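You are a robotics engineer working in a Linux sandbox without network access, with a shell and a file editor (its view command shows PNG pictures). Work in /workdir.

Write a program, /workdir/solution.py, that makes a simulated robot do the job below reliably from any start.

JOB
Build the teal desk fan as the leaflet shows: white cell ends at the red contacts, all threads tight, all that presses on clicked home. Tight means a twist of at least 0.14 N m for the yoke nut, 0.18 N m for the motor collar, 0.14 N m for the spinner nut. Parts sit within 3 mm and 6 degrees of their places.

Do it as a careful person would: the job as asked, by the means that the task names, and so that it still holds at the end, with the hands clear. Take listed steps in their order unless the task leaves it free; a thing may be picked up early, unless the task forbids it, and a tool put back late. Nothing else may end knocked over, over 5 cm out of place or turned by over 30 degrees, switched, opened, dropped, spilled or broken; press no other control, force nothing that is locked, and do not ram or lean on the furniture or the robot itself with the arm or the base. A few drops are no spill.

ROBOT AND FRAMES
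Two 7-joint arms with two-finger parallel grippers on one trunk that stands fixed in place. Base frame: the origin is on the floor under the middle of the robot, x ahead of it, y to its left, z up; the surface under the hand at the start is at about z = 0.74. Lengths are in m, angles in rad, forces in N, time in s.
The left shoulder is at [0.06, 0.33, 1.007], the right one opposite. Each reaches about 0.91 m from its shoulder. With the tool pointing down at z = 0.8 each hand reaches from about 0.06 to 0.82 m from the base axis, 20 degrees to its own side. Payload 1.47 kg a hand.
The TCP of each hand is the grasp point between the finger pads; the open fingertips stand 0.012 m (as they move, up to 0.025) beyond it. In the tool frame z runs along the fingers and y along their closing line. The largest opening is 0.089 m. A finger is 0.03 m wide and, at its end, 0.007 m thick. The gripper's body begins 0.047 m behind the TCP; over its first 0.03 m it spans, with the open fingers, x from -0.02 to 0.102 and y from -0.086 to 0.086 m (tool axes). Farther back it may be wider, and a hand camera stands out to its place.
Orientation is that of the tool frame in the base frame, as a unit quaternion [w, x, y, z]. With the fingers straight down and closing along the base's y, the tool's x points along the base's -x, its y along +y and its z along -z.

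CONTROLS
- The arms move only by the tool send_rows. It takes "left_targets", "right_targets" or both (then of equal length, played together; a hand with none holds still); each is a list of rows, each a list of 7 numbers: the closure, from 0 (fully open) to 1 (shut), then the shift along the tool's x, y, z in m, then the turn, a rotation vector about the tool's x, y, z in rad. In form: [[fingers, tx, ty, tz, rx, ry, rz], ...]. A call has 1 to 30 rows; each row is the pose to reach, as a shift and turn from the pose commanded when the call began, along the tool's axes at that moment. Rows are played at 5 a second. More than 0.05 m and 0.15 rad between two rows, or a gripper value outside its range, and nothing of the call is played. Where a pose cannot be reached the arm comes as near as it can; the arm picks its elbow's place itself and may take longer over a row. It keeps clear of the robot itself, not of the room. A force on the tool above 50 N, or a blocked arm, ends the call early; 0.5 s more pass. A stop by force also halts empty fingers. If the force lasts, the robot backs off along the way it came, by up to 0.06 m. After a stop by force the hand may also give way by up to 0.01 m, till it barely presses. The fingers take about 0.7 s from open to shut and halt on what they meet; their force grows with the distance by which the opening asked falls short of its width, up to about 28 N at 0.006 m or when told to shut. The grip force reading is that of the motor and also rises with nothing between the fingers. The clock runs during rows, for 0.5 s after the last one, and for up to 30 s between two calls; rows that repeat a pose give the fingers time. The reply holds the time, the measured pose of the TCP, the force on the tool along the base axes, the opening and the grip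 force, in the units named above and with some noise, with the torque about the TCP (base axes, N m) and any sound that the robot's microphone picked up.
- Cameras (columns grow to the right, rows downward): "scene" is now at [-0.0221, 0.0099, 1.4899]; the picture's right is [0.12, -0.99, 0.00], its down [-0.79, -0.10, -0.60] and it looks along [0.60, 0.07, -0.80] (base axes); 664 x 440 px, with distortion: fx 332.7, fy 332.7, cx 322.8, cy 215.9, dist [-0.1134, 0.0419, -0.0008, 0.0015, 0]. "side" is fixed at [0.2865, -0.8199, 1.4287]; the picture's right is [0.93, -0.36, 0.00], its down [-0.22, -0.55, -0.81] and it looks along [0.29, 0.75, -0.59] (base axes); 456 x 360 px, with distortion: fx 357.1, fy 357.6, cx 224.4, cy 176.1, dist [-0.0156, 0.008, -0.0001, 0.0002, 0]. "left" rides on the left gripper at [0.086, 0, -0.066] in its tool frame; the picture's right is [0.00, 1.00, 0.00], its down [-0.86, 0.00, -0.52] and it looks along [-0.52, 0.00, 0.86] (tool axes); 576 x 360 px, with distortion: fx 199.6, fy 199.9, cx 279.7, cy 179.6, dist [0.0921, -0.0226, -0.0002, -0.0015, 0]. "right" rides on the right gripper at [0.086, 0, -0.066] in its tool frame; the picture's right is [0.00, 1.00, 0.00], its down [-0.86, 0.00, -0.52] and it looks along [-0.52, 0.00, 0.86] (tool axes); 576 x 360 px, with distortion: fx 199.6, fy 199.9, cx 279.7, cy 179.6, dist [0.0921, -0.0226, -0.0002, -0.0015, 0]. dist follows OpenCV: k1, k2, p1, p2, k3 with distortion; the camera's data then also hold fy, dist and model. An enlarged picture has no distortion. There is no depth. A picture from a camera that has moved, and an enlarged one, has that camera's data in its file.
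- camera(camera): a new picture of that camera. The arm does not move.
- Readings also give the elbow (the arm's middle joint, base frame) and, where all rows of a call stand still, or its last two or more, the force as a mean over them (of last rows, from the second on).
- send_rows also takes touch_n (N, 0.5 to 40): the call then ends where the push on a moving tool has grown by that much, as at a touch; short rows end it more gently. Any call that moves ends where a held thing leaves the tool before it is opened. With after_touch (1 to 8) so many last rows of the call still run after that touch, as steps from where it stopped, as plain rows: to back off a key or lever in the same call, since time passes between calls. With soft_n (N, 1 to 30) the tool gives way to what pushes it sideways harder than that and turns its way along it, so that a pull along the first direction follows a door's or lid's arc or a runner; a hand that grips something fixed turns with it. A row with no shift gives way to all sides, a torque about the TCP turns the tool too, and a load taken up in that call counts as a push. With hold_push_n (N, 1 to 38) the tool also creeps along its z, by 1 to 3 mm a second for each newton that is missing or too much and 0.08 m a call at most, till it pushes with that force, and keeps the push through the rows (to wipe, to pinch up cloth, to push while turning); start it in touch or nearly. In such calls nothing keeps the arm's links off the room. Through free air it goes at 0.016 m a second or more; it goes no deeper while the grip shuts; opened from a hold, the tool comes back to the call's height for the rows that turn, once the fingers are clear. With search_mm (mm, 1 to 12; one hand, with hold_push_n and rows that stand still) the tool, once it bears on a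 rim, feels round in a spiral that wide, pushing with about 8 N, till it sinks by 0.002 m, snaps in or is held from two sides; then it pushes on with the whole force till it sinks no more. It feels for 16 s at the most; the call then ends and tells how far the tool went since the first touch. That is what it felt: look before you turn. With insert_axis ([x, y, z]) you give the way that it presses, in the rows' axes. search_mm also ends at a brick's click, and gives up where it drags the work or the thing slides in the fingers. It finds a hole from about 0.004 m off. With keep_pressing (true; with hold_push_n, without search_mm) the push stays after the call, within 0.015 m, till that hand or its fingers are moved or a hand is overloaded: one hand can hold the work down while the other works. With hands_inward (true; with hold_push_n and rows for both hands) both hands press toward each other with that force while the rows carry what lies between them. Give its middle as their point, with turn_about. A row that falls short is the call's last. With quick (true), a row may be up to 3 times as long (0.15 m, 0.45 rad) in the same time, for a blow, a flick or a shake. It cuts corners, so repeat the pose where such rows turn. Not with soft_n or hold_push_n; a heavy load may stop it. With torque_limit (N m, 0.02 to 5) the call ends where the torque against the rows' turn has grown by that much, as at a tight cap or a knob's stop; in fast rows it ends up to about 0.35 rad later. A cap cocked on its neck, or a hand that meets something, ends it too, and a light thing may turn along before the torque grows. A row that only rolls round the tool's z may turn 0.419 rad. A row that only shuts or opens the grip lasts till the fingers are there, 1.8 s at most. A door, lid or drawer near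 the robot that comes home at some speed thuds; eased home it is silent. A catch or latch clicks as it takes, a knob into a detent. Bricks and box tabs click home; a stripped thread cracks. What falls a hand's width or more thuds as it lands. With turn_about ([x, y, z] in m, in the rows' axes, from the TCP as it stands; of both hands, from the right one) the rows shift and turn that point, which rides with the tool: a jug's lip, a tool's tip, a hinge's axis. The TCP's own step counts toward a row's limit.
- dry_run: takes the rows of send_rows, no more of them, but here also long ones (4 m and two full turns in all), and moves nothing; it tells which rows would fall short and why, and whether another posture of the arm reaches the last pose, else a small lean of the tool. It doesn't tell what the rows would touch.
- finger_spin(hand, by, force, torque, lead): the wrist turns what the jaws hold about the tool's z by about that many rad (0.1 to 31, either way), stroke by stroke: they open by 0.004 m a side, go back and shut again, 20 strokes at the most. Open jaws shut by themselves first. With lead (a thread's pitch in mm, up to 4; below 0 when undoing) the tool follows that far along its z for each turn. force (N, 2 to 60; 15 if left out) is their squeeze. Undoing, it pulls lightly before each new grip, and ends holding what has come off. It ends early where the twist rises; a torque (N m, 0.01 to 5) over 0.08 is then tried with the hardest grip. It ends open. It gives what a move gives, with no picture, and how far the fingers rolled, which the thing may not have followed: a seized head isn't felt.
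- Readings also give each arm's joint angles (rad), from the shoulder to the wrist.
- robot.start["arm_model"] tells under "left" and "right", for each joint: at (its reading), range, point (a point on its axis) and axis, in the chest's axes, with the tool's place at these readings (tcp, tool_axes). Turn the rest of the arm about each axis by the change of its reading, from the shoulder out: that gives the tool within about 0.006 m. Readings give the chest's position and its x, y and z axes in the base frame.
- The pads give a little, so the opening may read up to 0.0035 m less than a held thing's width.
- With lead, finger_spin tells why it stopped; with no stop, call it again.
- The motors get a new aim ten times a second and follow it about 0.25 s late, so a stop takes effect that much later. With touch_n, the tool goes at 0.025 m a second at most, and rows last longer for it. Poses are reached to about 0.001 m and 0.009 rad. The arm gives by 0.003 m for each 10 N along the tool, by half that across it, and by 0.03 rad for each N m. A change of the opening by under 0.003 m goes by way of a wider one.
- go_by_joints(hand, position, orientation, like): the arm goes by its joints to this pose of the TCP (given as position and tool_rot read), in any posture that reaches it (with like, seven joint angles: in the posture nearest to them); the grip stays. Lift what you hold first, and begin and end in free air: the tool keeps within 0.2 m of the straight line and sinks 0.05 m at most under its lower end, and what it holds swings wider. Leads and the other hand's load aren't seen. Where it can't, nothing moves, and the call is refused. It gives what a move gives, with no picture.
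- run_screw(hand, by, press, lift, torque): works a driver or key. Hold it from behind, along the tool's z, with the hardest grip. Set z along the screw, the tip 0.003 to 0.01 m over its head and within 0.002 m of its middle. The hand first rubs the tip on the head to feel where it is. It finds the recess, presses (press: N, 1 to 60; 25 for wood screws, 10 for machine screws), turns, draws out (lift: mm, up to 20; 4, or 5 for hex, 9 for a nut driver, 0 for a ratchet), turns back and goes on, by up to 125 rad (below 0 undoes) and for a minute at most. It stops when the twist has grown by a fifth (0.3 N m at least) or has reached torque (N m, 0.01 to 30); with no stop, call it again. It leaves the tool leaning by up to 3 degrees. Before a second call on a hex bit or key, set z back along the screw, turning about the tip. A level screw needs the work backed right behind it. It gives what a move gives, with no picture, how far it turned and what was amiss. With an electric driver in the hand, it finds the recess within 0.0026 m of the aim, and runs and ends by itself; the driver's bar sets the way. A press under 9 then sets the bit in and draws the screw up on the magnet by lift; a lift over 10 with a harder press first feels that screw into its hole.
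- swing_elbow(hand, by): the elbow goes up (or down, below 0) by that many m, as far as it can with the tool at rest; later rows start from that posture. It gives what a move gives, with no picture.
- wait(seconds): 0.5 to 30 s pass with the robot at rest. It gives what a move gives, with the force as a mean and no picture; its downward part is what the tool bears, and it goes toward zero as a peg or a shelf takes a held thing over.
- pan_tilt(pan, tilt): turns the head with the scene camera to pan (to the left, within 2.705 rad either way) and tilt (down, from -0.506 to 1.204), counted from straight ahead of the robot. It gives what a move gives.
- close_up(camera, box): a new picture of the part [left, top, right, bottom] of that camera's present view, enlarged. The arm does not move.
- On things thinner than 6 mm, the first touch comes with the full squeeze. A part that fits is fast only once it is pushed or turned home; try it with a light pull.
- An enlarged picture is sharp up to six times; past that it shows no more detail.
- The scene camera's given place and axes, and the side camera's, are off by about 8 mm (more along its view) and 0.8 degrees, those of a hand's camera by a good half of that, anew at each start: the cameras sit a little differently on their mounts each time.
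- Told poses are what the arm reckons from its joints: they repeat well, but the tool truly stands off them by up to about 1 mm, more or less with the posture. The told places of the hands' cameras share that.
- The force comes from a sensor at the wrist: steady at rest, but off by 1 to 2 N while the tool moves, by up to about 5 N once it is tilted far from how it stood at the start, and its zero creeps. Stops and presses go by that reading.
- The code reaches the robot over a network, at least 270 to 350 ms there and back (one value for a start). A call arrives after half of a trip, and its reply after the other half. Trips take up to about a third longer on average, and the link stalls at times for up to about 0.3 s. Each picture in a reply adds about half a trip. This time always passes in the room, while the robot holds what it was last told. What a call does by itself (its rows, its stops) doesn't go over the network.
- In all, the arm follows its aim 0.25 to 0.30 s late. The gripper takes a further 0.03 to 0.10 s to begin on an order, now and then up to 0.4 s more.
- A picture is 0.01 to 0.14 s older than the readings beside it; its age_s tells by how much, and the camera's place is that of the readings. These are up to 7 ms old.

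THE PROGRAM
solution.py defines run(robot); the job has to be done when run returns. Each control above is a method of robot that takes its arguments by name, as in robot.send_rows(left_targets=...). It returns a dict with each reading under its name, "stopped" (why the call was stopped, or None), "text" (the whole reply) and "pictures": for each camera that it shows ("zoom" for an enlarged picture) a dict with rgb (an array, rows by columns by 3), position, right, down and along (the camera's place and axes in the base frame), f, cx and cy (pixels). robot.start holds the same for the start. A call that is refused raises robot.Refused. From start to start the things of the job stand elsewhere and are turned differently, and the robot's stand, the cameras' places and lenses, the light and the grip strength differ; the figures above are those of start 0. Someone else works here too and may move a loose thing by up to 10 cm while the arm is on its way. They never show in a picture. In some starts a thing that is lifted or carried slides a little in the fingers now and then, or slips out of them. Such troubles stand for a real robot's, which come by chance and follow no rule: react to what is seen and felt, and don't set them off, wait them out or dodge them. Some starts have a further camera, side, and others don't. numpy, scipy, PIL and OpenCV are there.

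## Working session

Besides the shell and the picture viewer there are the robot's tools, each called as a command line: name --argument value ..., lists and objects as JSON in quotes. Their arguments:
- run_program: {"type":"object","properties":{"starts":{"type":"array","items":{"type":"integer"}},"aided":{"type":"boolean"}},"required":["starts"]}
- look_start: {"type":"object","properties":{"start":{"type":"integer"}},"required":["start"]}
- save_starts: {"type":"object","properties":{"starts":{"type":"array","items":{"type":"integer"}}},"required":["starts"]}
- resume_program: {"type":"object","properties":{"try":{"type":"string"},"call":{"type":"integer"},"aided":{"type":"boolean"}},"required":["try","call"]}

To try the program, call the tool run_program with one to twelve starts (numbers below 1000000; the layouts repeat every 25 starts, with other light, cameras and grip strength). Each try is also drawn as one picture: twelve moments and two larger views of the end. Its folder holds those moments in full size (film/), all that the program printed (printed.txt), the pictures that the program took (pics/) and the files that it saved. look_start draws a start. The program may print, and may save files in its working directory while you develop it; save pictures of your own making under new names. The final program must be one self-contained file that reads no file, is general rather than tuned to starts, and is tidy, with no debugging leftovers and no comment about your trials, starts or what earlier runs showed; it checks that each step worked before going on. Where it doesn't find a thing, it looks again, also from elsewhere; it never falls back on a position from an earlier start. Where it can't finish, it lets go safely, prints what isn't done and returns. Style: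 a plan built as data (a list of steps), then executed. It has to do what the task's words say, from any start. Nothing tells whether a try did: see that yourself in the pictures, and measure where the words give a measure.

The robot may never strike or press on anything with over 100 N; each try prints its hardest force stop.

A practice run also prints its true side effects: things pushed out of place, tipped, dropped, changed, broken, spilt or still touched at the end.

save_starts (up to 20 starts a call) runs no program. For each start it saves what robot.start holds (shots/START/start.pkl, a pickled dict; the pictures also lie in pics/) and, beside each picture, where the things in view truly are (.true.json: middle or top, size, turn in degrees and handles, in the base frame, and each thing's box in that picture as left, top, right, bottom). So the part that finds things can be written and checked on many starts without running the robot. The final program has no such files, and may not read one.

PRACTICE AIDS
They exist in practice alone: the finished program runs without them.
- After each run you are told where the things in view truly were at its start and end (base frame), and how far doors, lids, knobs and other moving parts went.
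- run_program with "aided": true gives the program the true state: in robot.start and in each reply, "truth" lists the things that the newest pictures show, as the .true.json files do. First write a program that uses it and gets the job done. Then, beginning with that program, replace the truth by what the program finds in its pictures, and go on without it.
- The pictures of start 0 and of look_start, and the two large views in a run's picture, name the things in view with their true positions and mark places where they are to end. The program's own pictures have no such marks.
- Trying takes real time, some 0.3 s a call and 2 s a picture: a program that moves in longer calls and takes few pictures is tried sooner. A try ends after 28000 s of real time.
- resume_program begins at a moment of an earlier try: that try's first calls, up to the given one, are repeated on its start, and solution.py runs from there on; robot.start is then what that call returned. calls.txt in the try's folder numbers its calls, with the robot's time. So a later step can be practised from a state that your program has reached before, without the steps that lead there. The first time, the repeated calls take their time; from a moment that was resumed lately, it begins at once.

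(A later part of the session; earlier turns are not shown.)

```bash
cd /workdir/src; wc -l *.py; cat eyes.py
```

```text
   247 arm.py
   472 builder.py
   313 detect.py
   308 eyes.py
   103 geom.py
   157 grips.py
   464 handler.py
   149 parts.py
   200 picture.py
   210 shape.py
   176 world.py
  2799 total


# --------------------------------------------------------------------------
# Looking: the survey of the bench, close looks, and the hand cameras' mounts
# --------------------------------------------------------------------------

LIKELY = 0.55
AGREED = 0.5
MOUNT_SPREAD = (5 * MM, 5 * MM, 8 * MM, 0.012, 0.012, 0.012)


def plausibility(sight):
    """Where it fits about as well either way, a part is taken to stand upright."""
    return sight.score - 0.05 * toppled(sight.pose)


def convincing(sight, searches):
    """Whether a sighting of a lost part will do; less is asked of it after each search in vain."""
    return sight.score + sight.agreement > 1.48 - 0.1 * searches


class Cone:
    """What a camera sees within some pixels of its picture; without these, everything."""

    def __init__(self, picture=None, pixels=None):
        self.eye, self.walls = np.zeros(3), np.zeros((0, 3))
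        if picture:
            hull = cv2.convexHull(pixels)[:, 0]
            rays = np.c_[(hull - picture.centre) / picture.f, np.ones(len(hull))] @ picture.camera[:3, :3].T
            self.eye, self.walls = picture.camera[:3, 3], np.cross(rays, np.roll(rays, -1, 0))

    def within(self, places, rise=0.0):
        return places[np.all((places + UP * rise - self.eye) @ self.walls.T > 0, 1)]


class Eyes:
    def __init__(self, robot, world):
        self.robot, self.world = robot, world
        self.scene = Camera(robot, "scene")
        self.survey_view, self.landmarks, self.noted = None, [], None

    def find_bench(self):
        """Finds the leaflet and, by it, the bench."""
        self.robot.pan_tilt(pan=0.0, tilt=0.9)
        picture = self.scene.photo()
        start = search(LEAFLET, picture, grid((0.85, 0, TABLE_Z), 0.25, 0.01), yaws=(-0.05, 0, 0.05), keep=1)[0]
        self.world.leaflet.pose = fit(LEAFLET, [picture], start, on_level(LEAFLET), 0.02).pose
        picture.screen(LEAFLET, self.world.leaflet.pose)
        places = grid(apply(self.world.leaflet.pose, (-0.22, 0, 0)), 0.1, 0.01)
        start = search(BENCH, picture, places, yaws=(-0.02, 0, 0.02), keep=1)[0]
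        self.world.bench = fit(BENCH, [picture], start, on_level(BENCH), 0.02).pose

    def check_leaflet(self):
        """Measures the leaflet's place anew, with what has been learnt about the scene camera."""
        leaflet = self.world.leaflet
        picture = self.scene.photo(bounds(LEAFLET, leaflet.pose, 0.03))
        sight = fit(LEAFLET, [picture], leaflet.pose, on_level(LEAFLET), 0.02)
        sight = fit(LEAFLET, [picture], sight.pose, on_level(LEAFLET), 0.012)
        trace("leaflet", "", sight.agreement, sight.values * 1000, sight, picture, LEAFLET)
        if sight.agreement > AGREED - 0.05:
            leaflet.pose, leaflet.doubt = sight.pose, 3 * MM

    def overview(self):
        """The whole bench as the scene camera shows it."""
        corners = [[(x + i, y + k, z) for i in (0, 0.42) for k in (0, 0.42) for z in (0, 0.03)]
                   for x in (-0.42, -0.02) for y in (-0.6, -0.21, 0.18)]
        tiles = [self.scene.enlarge(apply(self.world.bench, tile)) for tile in corners]
        return Picture(mosaic(tiles), self.scene.correction, self.scene.cast)

    def survey(self):
        """Looks over the whole bench for all parts."""
        picture = self.overview()
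        self.survey_view = picture.view()
        for part in self.world.parts.values():
            part.pose = None
        self.sort_out(picture, list(self.world.parts.values()))
        for part in self.world.standing([self.world.leaflet]):
            part.pixel, part.doubt = picture.project(part.middle), 0.012

    def changes(self, arms):
        """Cones round what looks different to the scene camera than at the last call, apart from the hands."""
        picture = self.scene.photo()
        before, self.noted = self.noted, np.sqrt(picture.smooth + 10).astype(np.float16)
        change = np.linalg.norm(np.float32(self.noted - (self.noted if before is None else before)), axis=2)
        changed = cv2.dilate(np.uint8(change > max(0.7, 8 * np.median(change))), np.ones((7, 7)))
        for arm in arms:
            hull = cv2.convexHull(np.int32(picture.project(hand_corners(arm.pose, arm.gap))))
            cv2.polylines(cv2.fillConvexPoly(changed, hull, 0), [hull], True, 0, 25)
        outlines = cv2.findContours(changed, cv2.RETR_EXTERNAL, cv2.CHAIN_APPROX_SIMPLE)[0]
        trace("CHANGES", float(np.median(change)) * 10, [(*cv2.boundingRect(o), cv2.contourArea(o)) for o in outlines], picture, change)
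        return tuple(Cone(picture, outline) for outline in outlines if cv2.contourArea(outline) > 80)

    def check_head(self, pictures):
        """Measures how far the drum and the yoke lean in their play, as they do under a part that has fallen in."""
        drum, yoke, sights = self.world.parts["drum"], self.world.parts["yoke"], []
        self.world.lean_head()
        for sway, nod in itertools.product(np.linspace(-0.16, 0.16, 5), np.linspace(-0.4, 0.4, 9)) if drum.fitted else ():
            T = yoke.pose @ pose(rotvec=(sway, 0, 0)) @ inv(yoke.pose) @ drum.pose @ pose(TRUNNIONS, (nod, 0, 0))
            sights.append(fit(DRUM, pictures, T @ pose(-TRUNNIONS), (MM, 4 * MM, MM, 0.05, 0.01, 0.03), 6 * MM, T))
        sight = max(sights, key=lambda result: result.agreement, default=None)
        trace("head", *([sight.agreement, sight.share, twist(inv(drum.pose) @ sight.pose) * 1000] if sight else []))
        if sight and sight.agreement * sight.share > AGREED - 0.1 and tilt_of(sight.pose) > 0.03:
            self.world.lean_head(sight.pose)

    def candidates(self, part, picture, places):
        """What could be a lost part that lies any way on the mat, best first."""
        view = picture.view()
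        for other in self.world.standing():
            view.screen(other.shape, other.pose)
        sights = [sight for rest in rests(part.shape) for sight in sightings(part.shape, view, places, rest, 3)]
        return sorted(sights, key=lambda sight: -plausibility(sight))

    def on_mat(self, part, pictures, centre, radius, cone):
        """Looks for a lost part on the mat; tells whether two pictures show it in one place, or one shows it plainly."""
        shape = part.shape
        places = cone.within(grid((*centre[:2], TABLE_Z), radius, 1.5 * coarseness(shape)), shape.middle[2])
        for first, second in itertools.permutations(pictures) if len(places) else ():
            for sight in self.candidates(part, first, places)[:3]:
                trace("on mat", part.name, sight.score, sight.agreement, apply(sight.pose, shape.middle), tilt_of(sight.pose), sight, first, shape)
                if convincing(sight, part.searches) and not part.ruled_out(sight.pose, False):
                    part.pose, part.doubt, part.unsure = sight.pose, 2 * MM, True
                    other = self.spot(part, second, 6 * MM)
                    again = other.score > LIKELY + 0.05 and norm(apply(other.pose, shape.middle) - part.middle) < 2.5 * MM
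                    hidden = EdgeView(shape, self.among_others(part, second), inv(second.camera) @ part.pose).share < 0.6
                    if again or hidden and sight.share > 0.8:
                        return True
                    part.pose = None
        return False

    def on_things(self, part, pictures, centre, radius, cone):
        """Looks in two pictures for a lost part that rests on other things; tells whether they show it."""
        shape, views = part.shape, [picture.view(cluttered=True) for picture in pictures]
        for other, view in itertools.product(self.world.standing(), views):
            view.screen(other.shape, other.pose)
        tolerance = max(shape.radius / 8, 2 * MM)
        places = cone.within(self.world.nooks(shape, grid((*centre[:2], TABLE_Z), radius, 1.5 * tolerance), 1.5 * tolerance))

        def possible(T):
            return not part.ruled_out(T, True) and self.world.possible(shape, T)

        for sight in search_freely(shape, views, places, tolerance, possible)[:1]:
            trace("on things", part.name, sight.score, sight.agreement, sight.share, apply(sight.pose, shape.middle), tilt_of(sight.pose), sight, views[0], shape)
            if convincing(sight, part.searches):
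                part.pose, part.doubt, part.aslant, part.fallen = sight.pose, MM, True, True
        return part.pose is not None

    def sort_out(self, picture, wanted):
        """Gives the wanted parts the likeliest of what the picture shows, the large ones first."""
        picture.screen(LEAFLET, self.world.leaflet.pose)
        large = [part for part in wanted if part.shape.radius > 0.05 or part.shape in (CELL, RACK)]
        for group in [[part] for part in large] + [[part for part in wanted if part not in large]]:
            seen = {shape: sightings(shape, picture, self.world.places(1.5 * coarseness(shape)), keep=2 + 4 * (len(group) > 1))
                    for shape in {part.shape for part in group}}
            while group:
                rated = [(score(part.shape, picture, sight), part, sight) for part in group for sight in seen[part.shape]]
                value, part, sight = max(rated, key=lambda item: item[0], default=(0, None, None))
                if value < (0.42 if part and part.shape in (CELL, RACK) else LIKELY):
                    break
                part.pose = sight.pose
                picture.screen(part.shape, part.pose)
                group = [other for other in group if other is not part]
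                trace("seen", part.name, value, sight, picture, part.shape)
        for part in wanted:
            if part.shape is CELL and part.pose is not None and self.world.on_rack(part.pose):
                ray = picture.camera[:3, 3] - part.middle
                part.pose, part.aslant = shifted(part.pose, ray * RACK_FLOOR / ray[2]), True

    def settle(self, part, T, doubt=0.0):
        """Notes a well measured pose, and corrects by it what only the scene camera has seen."""
        moved = part.pose is None or norm(T[:2, 3] - part.pose[:2, 3]) > 2 * part.doubt + 5 * MM
        part.pose, part.doubt = T, doubt
        pixel, part.pixel = part.pixel, None
        if pixel is None or moved:
            return
        self.landmarks.append((pixel, part.middle))
        pixels, points = (np.array(x) for x in zip(*self.landmarks))
        view = self.survey_view

        def misses(x):
            seen = view.pixels(apply(inv(view.told @ nudge(x)), points))
            return np.r_[(seen - pixels).ravel() / 1.5, x / (0.008, 0.008, 0.012, 0.014, 0.014, 0.014)]

        self.scene.correction = nudge(least_squares(misses, np.zeros(6), loss="soft_l1", x_scale=0.01).x)
        view.camera = view.told @ self.scene.correction
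        for other in self.world.standing():
            if other.pixel is not None:
                ray = view.camera[:3, :3] @ np.r_[(other.pixel - view.centre) / view.f, 1]
                middle = view.camera[:3, 3] + ray * (other.middle[2] - view.camera[2, 3]) / ray[2]
                other.pose = shifted(other.pose, middle - other.middle)
                other.doubt = min(other.doubt, 2 * MM + 0.02 * np.linalg.norm(points - middle, axis=1).min())

    def among_others(self, part, picture):
        """The picture, with the well known things near a part noted in it."""
        view = picture.view(cluttered=part.aslant)
        for other in self.world.standing([part]):
            if other.doubt < 5 * MM and other.shape is not RACK and norm(other.middle - part.middle) < 0.25:
                view.screen(other.shape, other.pose)
        return view

    def spot(self, part, picture, radius, any_way=False):
        """Finds a loose part within radius of where it is thought to lie."""
        def rating(sight):
            return plausibility(sight) + 0.2 * sight.agreement + 0.06 * sight.pose[:3, 2] @ part.pose[:3, 2]

        view, shape = self.among_others(part, picture), part.shape
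        centre = np.r_[part.middle[:2], TABLE_Z]
        places = grid(centre, radius, 1.5 * coarseness(shape))
        ways = [shifted(part.pose, -centre)] + rests(shape) * any_way
        poses = [T for rest in ways for T in search(shape, view, places, rest, keep=2 + 2 * (radius > 0.04))]
        sight = max((polish(shape, view, T) for T in poses), key=rating)
        if (180, 0) in TOPPLED.get(shape, ()) and (any_way or toppled(sight.pose)):
            other = polish(shape, view, end_for_end(shape, sight.pose, view.camera[:3, 3]))
            sight = max(sight, other, key=lambda end: rating(end) + hollowness(shape, view, end.pose))
        trace("spot", part.name, sight.score, sight, view, shape)
        return sight

    def locate(self, part, picture, start=None):
        """Fits a fitted part's place on its level, where the other parts of the fan may hide it."""
        view, shape, start = picture.view(), part.shape, part.pose if start is None else start
        for other in self.world.fan():
            if other is not part:
                view.screen(other.shape, other.pose)
        sight = fit_widely(shape, view, start, on_level(shape, 2 * MM, 0.025))
        if sight.agreement < AGREED:
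            wider = fit_widely(shape, view, start, on_level(shape, 4 * MM, 0.07))
            sight = max(sight, fit_widely(shape, view, wider.pose, on_level(shape, MM, 0.01)), key=lambda one: one.agreement)
        if sight.doubt[5] > 0.008:
            sight.pose[:3, :3] = start[:3, :3]
        trace("locate", part.name, sight.agreement, sight.share, twist(inv(part.pose) @ sight.pose) * 1000, sight.doubt[5] * 1000, sight, view, shape)
        return sight

    def find_fan(self):
        """Finds the fan with the scene camera."""
        shell = self.world.parts["shell"]
        part = shell if shell.fitted else self.world.parts["base"]
        picture, centre = self.overview(), np.r_[part.middle[:2], TABLE_Z]
        for other in self.world.loose():
            picture.screen(other.shape, other.pose)
        places = grid(centre, 0.12, 1.5 * coarseness(part.shape))
        poses = search(part.shape, picture, places, shifted(part.pose, -centre), np.linspace(-0.6, 0.6, 9), 4)
        sight = max((polish(part.shape, picture, T) for T in poses), key=lambda result: result.score)
        trace("fan", part.name, sight.score, twist(inv(part.pose) @ sight.pose) * 1000, sight, picture, part.shape)
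        if sight.score > 0.4:
            self.world.move_fan(part, sight.pose)

    def triangulate(self, part, pictures):
        """Fits the height and slant of a part, too, from pictures taken at different places."""
        views, shape = [self.among_others(part, picture) for picture in pictures], part.shape
        frame = part.pose @ pose(shape.middle)
        ray = views[0].camera[:3, 3] - part.middle
        starts = [shifted(frame @ pose(rotvec=(0, pitch, 0)) @ pose(-shape.middle), ray / ray[2] * rise)
                  for pitch in (-0.2, 0, 0.2) for rise in (-6 * MM, 0, 6 * MM)]
        sight = max((fit_freely(shape, views, T, 3 * MM) for T in starts), key=lambda result: result.agreement)
        trace("triangulate", part.name, sight.agreement, sight.pose[:3, 3] * 1000, tilt_of(sight.pose), sight, views[0], shape)
        return sight

    def glance(self, picture, parts, radius=0.0):
        """Improves the places of those of the parts that a picture shows well."""
        for part in parts:
            in_view = picture.shows(picture.project(bounds(part.shape, part.pose))).all()
            if in_view and picture.grain(part.middle) < 1.3 * MM:
                sight = self.spot(part, picture, max(radius, 1.5 * part.doubt + 4 * MM))
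                if sight.score > 0.7 and sight.share > 0.8:
                    self.settle(part, sight.pose, 1.5 * MM)

    def gauge(self, part, picture):
        """Where a part seems to be, at whatever height, to a camera whose mount is not yet known."""
        sight = self.spot(part, picture, 0.04)
        for rises in (range(-20, 21, 4), (-2, 0, 2)):
            ray = picture.camera[:3, 3] - apply(sight.pose, part.shape.middle)
            poses = (shifted(sight.pose, ray / ray[2] * rise * MM) for rise in rises)
            sight = max((polish(part.shape, picture, T) for T in poses), key=lambda result: result.score)
        trace("gauge", part.name, sight.score, sight.agreement, sight.pose[:3, 3] * 1000)
        return sight

    def calibrate(self, arm, part, pictures):
        """Works out how a hand's camera sits from pictures of one part taken from several sides."""
        sights = [self.gauge(part, picture) for picture in pictures]
        views = [(picture, sight) for picture, sight in zip(pictures, sights) if sight.score > LIKELY]
        if len(views) < 3:
            part.lose()
            raise Trouble(f"the {arm.side} hand's camera does not show the {part.name}")
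        start = raised(views[0][1].pose, TABLE_Z - views[0][1].pose[2, 3])
        marks = bounds(part.shape, np.eye(4))
        spread = np.array([*on_level(part.shape), *MOUNT_SPREAD])

        def placing(x):
            return [inv(picture.told @ nudge(x[6:])) @ start @ nudge(x[:6]) for picture, _ in views]

        def misses(x):
            return np.concatenate([x] + [(picture.pixels(apply(place, marks)) - picture.project(apply(sight.pose, marks))).ravel() / 3
                                         for (picture, sight), place in zip(views, placing(x * spread))])

        rough = least_squares(misses, np.zeros(12), loss="soft_l1").x * spread
        pictures = [picture for picture, _ in views]
        sight_line = np.mean([apply(place, part.shape.middle) for place in placing(rough)], 0)
        guesses = [rough + np.r_[np.zeros(6), sight_line / norm(sight_line) * depth * MM, 0, 0, 0] for depth in range(-4, 5, 2)]
        for _ in range(2):
            results = [(adjust(part.shape, pictures, lambda x: placing(guess + x), spread, 2.5 * MM), guess) for guess in guesses]
            result, guess = max(results, key=lambda item: item[0].agreement)
            agreement, values = result.agreement, guess + result.values
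            guesses = [values]
        trace("calibrate", arm.side, agreement, values[6:] * 1000)
        if agreement < AGREED + 0.05:
            part.lose()
            raise Trouble(f"the pictures of the {part.name} do not agree with each other")
        arm.camera.correction, arm.calibrated = nudge(values[6:]), True
        self.settle(part, start @ nudge(values[:6]))
```

```bash
cd /workdir/src; cat builder.py
```

```text
# --------------------------------------------------------------------------
# Building the fan
# --------------------------------------------------------------------------

SEATED = 3 * MM
SQUARE = math.radians(1.0)
MISSES = [flat_mm(1.3 * x, 1.3 * y) for x, y in ((0, 0), (-1, 0), (1, 0), (-2, 0), (0, 1), (0, -1), (2, 0))]


@dataclass(frozen=True)
class Thread:
    """A nut first bears start above its place and is down after about so many turns; the hand turns by stroke."""
    start: float = 0.0
    turns: float = 0.0
    stroke: float = 0.0
    torque: float = 0.0


@dataclass(frozen=True, eq=False)
class Step:
    """What is done with which part, the part that it goes on, and its place there.

    It first meets its host entry above that place. From view (back, up) the hand's camera sees both.
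    It is pressed with up to force; to let go, each finger opens by spare. The camera keeps to the given sides.
    """
    title: str
    action: str
    shape: Shape = None
    host: str = None
    place: np.ndarray = None
    entry: float = 0.0
    view: tuple = (0.0, 0.03)
    force: float = 4.0
    click: bool = False
    spare: float = 4 * MM
    thread: Thread = Thread()
    sides: tuple = None


class Builder(Handler):
    def __init__(self, robot):
        super().__init__(robot)
        self.done, self.balked, self.flaws = set(), [], []

    def carry_out(self, step):
        """Tries a step, afresh after any trouble; tells whether it is done."""
        for _ in range(20):
            try:
                if self.done:
                    self.recover(step)
                getattr(self, step.action)(step)
            except Exception as trouble:
                print(f"{step.title}: {trouble}")
                trace("TROUBLE", trouble, "" if isinstance(trouble, Trouble) else traceback.format_exc()[-900:])
            if step in self.done:
                return True
        return False

    def recover(self, step):
        """Frees the hands, finds what is lost, and takes what has fallen onto other things off them."""
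        for arm in self.arms:
            if arm.held:
                self.set_down(arm, self.resting_place(arm))
            self.open_up(arm)
        self.park_both()
        cones, ready = self.eyes.changes(self.arms), any(arm.calibrated for arm in self.arms)
        for part in self.world.parts.values():
            needed = part.shape is step.shape
            if part.pose is None and part.searches < ready + 3 * needed:
                part.cones += cones * (part.searches == 0 and part.last_seen is not None)
                self.find(part)
                part.searches += 1
            if part.pose is None and needed:
                raise Trouble(f"the {part.name} is nowhere to be seen")
        for part in self.world.loose():
            if part.fallen:
                self.fetch(part)
        for _ in range(3):
            if self.world.upright:
                self.level_head()
        self.world.lean_head()

    def level_head(self):
        """If the fan's head has not sunk back by itself, presses lightly on the drum's rim where that stands high."""
        drum = self.world.parts["drum"]
        self.eyes.check_head(self.two_views(drum.middle, 0.07, 0.0))
        if self.world.upright:
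            rims = [np.array([0, 64 * k, 51.8]) * MM for k in BOTH]
            rim = max(rims, key=lambda point: apply(drum.pose, point)[2])
            high, home = apply(drum.pose, rim), apply(self.world.upright[drum], rim)
            T = tool_down(*(high + home)[:2] / 2, home[2] + fingertip(0), wrap(yaw_of(drum.pose) + math.pi / 2, math.pi))
            arm, above = min(self.arms, key=lambda arm: norm(arm.shoulder - home)), raised(T, high[2] - home[2] + 0.03)
            self.travel(arm, above)
            arm.tare()
            arm.follow(0.0, T, touch_n=5, step=3 * MM)
            trace("LEVELLED", (arm.pose - T)[2, 3] * 1000, arm.force)
            self.check(arm, arm.follow(above, OPEN))

    def clear_hands(self):
        """Puts down what a hand holds, and takes the hands away."""
        for arm in self.arms:
            for _ in range(3):
                try:
                    if arm.held:
                        self.set_down(arm, self.resting_place(arm))
                    self.park(arm)
                    break
                except Exception as trouble:
                    print(f"clearing the {arm.side} hand: {trouble}")

    # Getting ready

    def survey(self, step):
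        self.world.bench = flat(0.62, 0, TABLE_Z)
        for arm in self.arms:
            self.check(arm, arm.swing(arm.rest))
        self.eyes.find_bench()
        self.eyes.survey()
        self.done.add(step)

    def touching(self, arm, gap):
        """A tool pose at which the fingertips meet a free spot of the bench, at middling reach."""
        places = self.world.places(0.02)
        reach = np.linalg.norm(places[:, :2] - arm.shoulder[:2], axis=1)
        cost = np.abs(reach - 0.5) + 0.3 * np.abs(places[:, 1] - 0.15 * arm.sign)
        for place in places[np.argsort(cost + 5 * np.maximum(0, 0.06 - self.world.free_floor(places)))]:
            T = tool_down(*place[:2], TABLE_Z + fingertip(gap) + 0.3 * MM, math.atan2(*(place - arm.shoulder)[1::-1]))
            clear = all(distance > (0.015 if thing else 0) for thing, distance in self.world.room(arm, T, gap).items())
            if clear and self.world.least_room(arm, raised(T, 0.07), OPEN) > 0.015:
                return T
        raise Trouble("there is no free spot on the bench")

    def gauge_hands(self, step):
        """Learns how high each hand truly stands, from a light touch of its fingertips on the bench."""
        for arm in self.arms:
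            T = self.touching(arm, 0.02)
            self.travel(arm, raised(T, 0.07))
            arm.tare()
            if not arm.follow(0.02, raised(T, 6 * MM), touch_n=3)["stopped"]:
                arm.follow(raised(T, -4 * MM), touch_n=3, step=1.5 * MM)
                self.press(arm, raised(T, -2 * MM), 2)
            height, touched = (arm.pose - T)[2, 3], arm.push > 1.5
            trace("touch", arm.side, T[:2, 3], height * 1000, arm.push)
            self.check(arm, arm.follow(raised(T, 0.07), OPEN))
            if not touched or height > 4 * MM:
                self.world.taken.append(T[:3, 3])
                raise Trouble(f"the {arm.side} hand has not felt the bench")
            arm.correct_height(-height)
        self.done.add(step)

    def in_the_way(self, base, T):
        box = np.array([[BASE.corners.min(0), BASE.corners.max(0)]])
        return [part for part, gap in self.world.gaps(T, box, [base]).items() if gap + part.doubt < 0.022]

    def choose_site(self, base):
        """A place for the base that both arms reach, away from the bench's edge and with little on it."""
        def cost(T):
            edge = apply(inv(self.world.bench), T[:3, 3])[0] - BENCH.corners[:, 0].min()
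            things = sum(100 if part.shape is RACK else 1 for part in self.in_the_way(base, T))
            things += sum(100 * (norm(place - T[:3, 3]) < 0.06) for place in self.world.taken)
            return things + 25 * max(0, 0.19 - edge) + 60 * norm((T[:3, 3] - (0.41, 0, TABLE_Z)) * (1, 1.3, 1)) ** 2

        return min((flat(*place, -math.pi / 2) for place in grid((0.41, 0, TABLE_Z), 0.12, 0.015)), key=cost)

    def set_up(self, step):
        """Stands the base where both hands can work on it."""
        base = self.world.parts["base"]
        first, second = sorted(self.arms, key=lambda arm: norm(arm.shoulder - base.middle))
        if not first.calibrated:
            self.calibrate(first, base)
        if norm(base.pose[:3, 3] - self.site) > 0.02 or abs(yaw_of(base.pose) + math.pi / 2) > 0.1:
            T = self.choose_site(base)
            self.site = T[:3, 3]
            trace("site", self.site, [part.name for part in self.in_the_way(base, T)])
            if not second.calibrated and second.sign * base.middle[1] > -0.1:
                self.calibrate(second, base)
            for part in self.in_the_way(base, T):
                self.fetch(part)
            self.set_down(self.bring(step, T), T)
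        for arm in self.arms:
            if not arm.calibrated:
                self.calibrate(arm, base)
        base.fitted = True
        self.done.add(step)

    # Bringing a part

    def placings(self, arm, step, hold, width, T):
        """Costs and poses like T at which a hand can put a part so held, cheapest first."""
        found, alike = [], [part for part in self.world.loose() if part.shape is step.shape]
        for like in likenesses(step.shape, T):
            tool = like @ inv(hold)
            if step.sides and min(abs(wrap(yaw_of(inv(T) @ tool) - math.radians(side))) for side in step.sides) > 0.14:
                continue
            joints = arm.solve(tool)
            if joints is not None:
                room = self.world.room(arm, tool, min(OPEN, width + 4 * MM), alike)
                if min(distance + (thing.doubt if thing else FAR) for thing, distance in room.items()) > -0.5 * MM:
                    found.append((0.1 * joints[6] ** 2 + 0.3 * abs(yaw_of(tool)), like))
        return sorted(found, key=lambda item: item[0])

    def fitting_grasps(self, parts, step, T):
        """Grasps with an upright hand after which the part can be put at T."""
        costs = {}
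        upright = [part for part in parts if not toppled(part.pose)]
        for grasp in self.reachable(upright, functools.partial(named_grasps, grips=FITTING_GRIPS[step.shape])):
            arm, key = grasp.arm, (grasp.arm, grasp.hold.tobytes())
            if key not in costs:
                costs[key] = [cost for cost, _ in self.placings(arm, step, grasp.hold, grasp.width, T)]
            if costs[key]:
                parked = norm(arm.pose[:3, 3] - arm.rest[:3, 3]) < 0.02
                grasp.cost += costs[key][0] + 0.5 * parked + 3 * self.balked.count((step, arm))
                yield grasp

    def bring(self, step, T):
        """Picks up the step's part so that it can be put at T, after fetching it or standing it up if need be."""
        for _ in range(7):
            parts = [part for part in self.world.loose() if part.shape is step.shape]
            arm = self.pick(lambda: self.fitting_grasps(parts, step, T))
            if arm:
                return arm
            part = min(parts, key=lambda part: toppled(part.pose) + min(norm(part.middle - arm.shoulder) for arm in self.arms))
            if not (toppled(part.pose) and self.stand_up(part)):
                self.fetch(part)
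        raise Trouble(f"the {step.title} cannot be taken up")

    # Putting a part in

    def sight_up(self, arm, step):
        """Looks at the part in the hand and at its place; gives the part's pose at that place."""
        part, host = arm.held, self.world.parts[step.host]
        placings = self.placings(arm, step, arm.hold, arm.width, host.pose @ step.place)
        if not placings:
            raise Trouble(f"the {part.name} is not held so that it can be put in")
        like = placings[0][1]
        place = inv(host.pose) @ like
        self.travel(arm, like @ inv(arm.hold) @ pose((-step.view[0], 0, -step.entry - step.view[1])))
        self.feel(arm)
        picture = arm.photo(bounds(host.shape, host.pose, 10 * MM))
        picture.screen(part.shape, arm.pose @ arm.hold)
        sight = self.eyes.locate(host, picture)
        if sight.agreement < AGREED - 0.1:
            self.set_down(arm, self.resting_place(arm))
            self.park(arm)
            self.eyes.find_fan()
            raise Trouble(f"the {host.name} is not where it was")
        self.world.move_fan(host, sight.pose)
        return host.pose @ place

    def offers(self, step):
        """Lowers the step's part onto its place; each further time it is lifted and aimed a little differently."""
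        arm, tried = self.bring(step, self.world.parts[step.host].pose @ step.place), []
        turn = flat(yaw=sum(other is step for other, _ in self.balked) * math.pi / 4)
        lift = step.entry + 0.6 * step.view[1]
        for _ in MISSES:
            T = self.sight_up(arm, step) @ flat(yaw=step.thread.stroke / 2)
            goal = max((T @ inv(arm.hold) @ turn @ miss @ inv(turn) for miss in MISSES),
                       key=lambda aim: min([0.9 * MM] + [norm((aim - other)[:3, 3]) for other in tried]))
            tried.append(goal)
            self.check(arm, arm.follow(raised(goal, lift), raised(goal, step.entry + 4 * MM)))
            arm.tare()
            heights = [step.thread.start + k * MM for k in (5.7, 4.2, 3.2, 2.2)]
            reply = arm.follow(*(raised(goal, h) for h in heights if h < step.entry + 4 * MM), touch_n=3, step=2 * MM)
            trace("lower", (arm.pose - goal)[:3, 3] * 1000, arm.force, arm.sounds, reply["stopped"])
            self.check_hold(arm, reply)
            yield arm, T, goal
            trace("NOT HOME", (arm.pose - goal)[2, 3] * 1000, arm.sounds)
            self.check(arm, arm.follow(raised(arm.eased, lift)))
        self.balked.append((step, arm))
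        arm.held.unsure = True
        raise Trouble(f"the {arm.held.name} does not go home")

    def press(self, arm, goal, force, click=False):
        """Presses down little by little, up to a force or a click; gives the height above the goal."""
        for _ in range(60):
            height = (arm.pose - goal)[2, 3]
            if arm.push > force or height < -SEATED or click and arm.clicked and height < SEATED:
                break
            self.check(arm, arm.follow(raised(arm.aim, -0.7 * MM - 0.1 * MM * max(0, arm.push))))
            trace("press", (arm.aim - goal)[2, 3] * 1000, (arm.pose - goal)[:3, 3] * 1000, arm.force, arm.sounds)
        trace("height", height * 1000)
        return height

    def holds_fast(self, arm):
        """Tries with a light pull whether the part has caught."""
        here = arm.eased
        arm.follow(*[raised(here, 2.5 * MM)] * 3)
        fast = arm.push < -2.2
        trace("pull", arm.push, (arm.pose - here)[2, 3] * 1000, arm.sounds)
        arm.follow(here)
        return fast

    def press_on_top(self, arm, step, grip):
        """Presses with the fingertips on a part that was let go at the tool pose grip, until it clicks."""
        above = arm.aim
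        for force in step.force * np.array([0.7, 1.0, 1.5]):
            if not arm.clicked:
                arm.tare()
                arm.follow(max(0, arm.width - 12 * MM), grip, touch_n=3, step=2 * MM)
                self.press(arm, grip, force)
                self.check(arm, arm.follow(above))
        self.open_up(arm)

    def finish(self, arm, step, T):
        """Lets go of the part at T, and makes sure that it has stayed there and has not sprung out of its catch."""
        part, grip = arm.held, arm.eased
        arm.follow(grip)
        part.fitted = True
        self.done.add(step)
        self.let_go(arm, T, step.spare)
        if arm.sounds[-1:] == ["pop"]:
            if step.click:
                self.press_on_top(arm, step, grip)
            if not arm.clicked:
                self.flaws.append(f"a catch that came loose at the {step.title}")
        sight = self.eyes.locate(part, arm.photo(bounds(part.shape, T, 15 * MM)))
        trace("after", part.name, twist(inv(self.world.parts[step.host].pose) @ sight.pose) * 1000, arm.sounds)
        if sight.agreement > AGREED and norm((sight.pose - T)[:3, 3]) < 5 * MM:
            part.pose = sight.pose
        elif sight.agreement < AGREED - 0.25:
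            self.done.remove(step)
            part.lose()
            raise Trouble(f"the {part.name} has not stayed in its place")

    def put_in(self, step):
        """Lays a part into its place, and presses it until it clicks if it is one that does."""
        for arm, T, goal in self.offers(step):
            height = self.press(arm, goal, step.force, step.click)
            if (arm.clicked or height < SEATED and self.holds_fast(arm)) if step.click else abs(height) < SEATED:
                return self.finish(arm, step, T)

    # Threads

    def stroke(self, arm, T, angle):
        """Turns the nut in the hand about the axis of T; tells how far it went before the twist rose."""
        start = arm.aim
        on_axis = norm((T - start)[:2, 3]) < 0.1 * MM and tilt_of(start @ DOWN) < 1e-4
        turns = [angle] if on_axis else np.linspace(0, angle, int(angle / 0.13) + 2)[1:]
        reply = arm.follow(*(turned_about(T, -turn, start) for turn in turns), torque_limit=0.09)
        trace("stroke", angle, (arm.pose @ arm.hold - T)[:3, 3] * 1000, arm.force, arm.twist, arm.gap * 1000, arm.sounds, reply["stopped"])
        self.check_hold(arm, reply)
        return yaw_of(inv(start) @ arm.pose) if reply["stopped"] else angle

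    def grip_anew(self, arm, grip):
        """Opens the fingers, turns the hand back to the pose grip, and bears lightly on the nut again."""
        back = grip @ flat(yaw=yaw_of(inv(grip) @ arm.aim))
        self.check_hold(arm, arm.follow(arm.eased, arm.width + 8 * MM, back, grip, 0.0, raised(grip, -1.2 * MM)))

    def tighten(self, arm, stroke, torque):
        """Turns on slowly until the twist reaches the torque; tells whether it does so within the stroke."""
        for _ in range(int(stroke / 0.84)):
            if arm.twist > torque - 0.02:
                return True
            on = raised(arm.aim, -1.5 * MM * (arm.push < 5)) @ flat(yaw=0.84)
            reply = arm.follow(on, roll=0.035, torque_limit=torque - arm.twist)
            trace("tighten", torque, yaw_of(inv(on) @ arm.pose) + 0.84, arm.push, arm.twist, arm.gap * 1000, arm.sounds, reply["stopped"])
            if "torque" in str(reply["stopped"]):
                return True
            self.check(arm, reply)
        return False

    def run_down(self, arm, thread, T):
        """Turns a nut stroke by stroke, and gently where it is due to be down; tells whether it is tight.

        It aims well over the torque asked for, and less far over it if the fingers slip on the nut.
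        """
        grip = tool_down(*T[:2, 3], arm.pose[2, 3], heading_of(arm.aim))
        left, margin = thread.turns * 2 * math.pi - 0.5, 0.065
        while left > -(thread.turns + 1) * math.pi:
            height, angle = arm.pose[2, 3], min(left, thread.stroke) if left > 0 else thread.stroke
            turned = self.stroke(arm, T, angle)
            left -= max(turned, 0.1)
            grip = raised(grip, arm.pose[2, 3] - height)
            self.grip_anew(arm, grip)
            if turned < angle or -0.11 < left <= 0:
                if self.tighten(arm, thread.stroke, thread.torque + margin):
                    return True
                left, margin = left - thread.stroke, max(0.035, margin - 0.015)
                self.grip_anew(arm, grip)
        return False

    def screw_on(self, step):
        """Sets a nut on its thread, runs it down and tightens it."""
        for arm, T, goal in self.offers(step):
            if self.press(arm, goal, 3) < step.thread.start + SEATED:
                if self.run_down(arm, step.thread, T):
                    return self.finish(arm, step, T)
                if self.holds_fast(arm):
                    self.flaws.append(f"tightening the {step.title}")
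                    return self.finish(arm, step, T)

    def yoke_askew(self, clips):
        """How far the yoke is turned on the shell, as the scene camera shows it by its clips."""
        shell, axis = self.world.parts["shell"], self.world.parts["yoke"].pose
        self.park_both()
        picture = self.eyes.scene.photo(np.vstack([bounds(part.shape, part.pose, 0.02) for part in self.world.fan()]))
        starts = (turned_about(axis, turn, shell.pose) for turn in np.arange(-0.75, 0.2, 0.15))
        seen = max((self.eyes.locate(shell, picture, T) for T in starts), key=lambda sight: sight.agreement)
        if seen.agreement < AGREED - 0.1:
            return 0.0
        self.world.move_fan(shell, turned_about(axis, yaw_of(inv(shell.pose) @ seen.pose), shell.pose))
        first, second = (self.eyes.locate(clip, picture, seen.pose @ inv(shell.pose) @ clip.pose) for clip in clips)
        x, y = (inv(seen.pose) @ (first.pose - second.pose))[:2, 3]
        return wrap(math.atan2(y, x), math.pi) if min(first.agreement, second.agreement) > AGREED - 0.1 else 0.0

    def square_up(self, step):
        """Tightening turns the yoke in its play. The fingers, shutting round a clip, bring it back."""
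        yoke, clips = self.world.parts["yoke"].pose, [part for part in self.world.fan() if part.shape is CLIP]
        for _ in range(3):
            askew = self.yoke_askew(clips)
            trace("askew", math.degrees(askew))
            if abs(askew) < SQUARE:
                break
            grasps = self.reachable(clips, functools.partial(named_grasps, grips=FITTING_GRIPS[CLIP]))
            outer = [grasp for grasp in grasps if norm((grasp.tool - yoke)[:2, 3]) > norm((grasp.part.pose - yoke)[:2, 3])]
            grasp = min(outer, key=lambda grasp: grasp.cost)
            arm, clip, gap = grasp.arm, grasp.part, grasp.width + 18 * MM
            self.travel(arm, grasp.lookout)
            sight = self.eyes.locate(clip, arm.photo(bounds(CLIP, clip.pose, 0.02)))
            if sight.agreement < AGREED:
                raise Trouble(f"the {clip.name} is not where it was")
            square = turned_about(yoke, -askew, sight.pose)
            tool, clip.pose = square @ inv(clip.pose) @ grasp.tool, square
            self.check(arm, arm.follow(gap, backed(tool, grasp.depth + 8 * MM)))
            if not arm.follow(tool, touch_n=5)["stopped"]:
                arm.follow(grasp.width - 3 * MM, tool, tool)
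                trace("squared", arm.gap * 1000, arm.force, arm.sounds)
            self.check(arm, arm.follow(gap, backed(tool, grasp.depth + 0.025)))
        self.done.add(step)


# --------------------------------------------------------------------------
# The plan, in the leaflet's order
# --------------------------------------------------------------------------

PLAN = [
    Step("survey of the bench", "survey"),
    Step("height of the hands", "gauge_hands"),
    Step("base", "set_up", BASE),
    *(Step("weight", "put_in", WEIGHT, "base", flat_mm(51.8 * k, 14, 4), 8 * MM, spare=1.7 * MM) for k in BOTH),
    *(Step("cell", "put_in", CELL, "base", flat_mm(0, y, 7.6), 14 * MM, force=22, click=True, spare=1.7 * MM)
      for y in CELL_ROWS),
    Step("dial board", "put_in", BOARD, "base", flat_mm(0, -42, 8), 6 * MM, force=14, click=True),
    Step("shell", "put_in", SHELL, "base", flat_mm(0, 0, 7), 37 * MM, (0.09, 0.03), force=14, click=True),
    *(Step("knob", "put_in", KNOB, "shell", flat_mm(22 * k, -42, 28), 13 * MM, force=6, click=True) for k in BOTH),
    Step("yoke", "put_in", YOKE, "shell", flat_mm(0, 14, 27.3), 24 * MM),
    Step("yoke nut", "screw_on", NUT, "shell", flat_mm(0, 14, 32.9), 18 * MM, sides=(90, 270),
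         thread=Thread(start=8 * MM, turns=6, stroke=1.7, torque=0.14)),
    Step("drum", "put_in", DRUM, "yoke", flat_mm(0, 0, 65.8), 47 * MM, (0.05, 0.02)),
    *(Step("clip", "put_in", CLIP, "yoke", flat_mm(76 * k, 0, 105.5), 9 * MM, force=10, click=True) for k in BOTH),
    Step("motor", "put_in", MOTOR, "drum", flat_mm(0, 0, 3.5), 18 * MM, (0.0, 0.04)),
    Step("motor collar", "screw_on", COLLAR, "motor", flat_mm(0, 0, 9.8), 46 * MM, (0.02, 0.02),
         thread=Thread(start=6.5 * MM, turns=3, stroke=2.8, torque=0.18)),
    Step("impeller", "put_in", IMPELLER, "motor", flat_mm(0, 0, 27.5), 29 * MM, (0.06, 0.03)),
    Step("spinner nut", "screw_on", SPINNER, "motor", flat_mm(0, 0, 46.5), 10 * MM,
         thread=Thread(start=5.5 * MM, turns=6, stroke=2.8, torque=0.14)),
    Step("yoke square on the shell", "square_up"),
    Step("grille", "put_in", GRILLE, "drum", flat_mm(0, 0, 47.5), 18 * MM, (0.07, 0.03), force=14, click=True),
    Step("cap", "put_in", CAP, "grille", flat_mm(0, 0, 26.2), 7 * MM, force=10, click=True),
]


def run(robot):
    builder = Builder(robot)
    for step in PLAN:
        if not builder.carry_out(step):
            break
    builder.clear_hands()
    missing = builder.flaws + [step.title for step in PLAN if step not in builder.done]
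    print("Not done: " + ", ".join(missing) + "." if missing else "All steps are done.")
```

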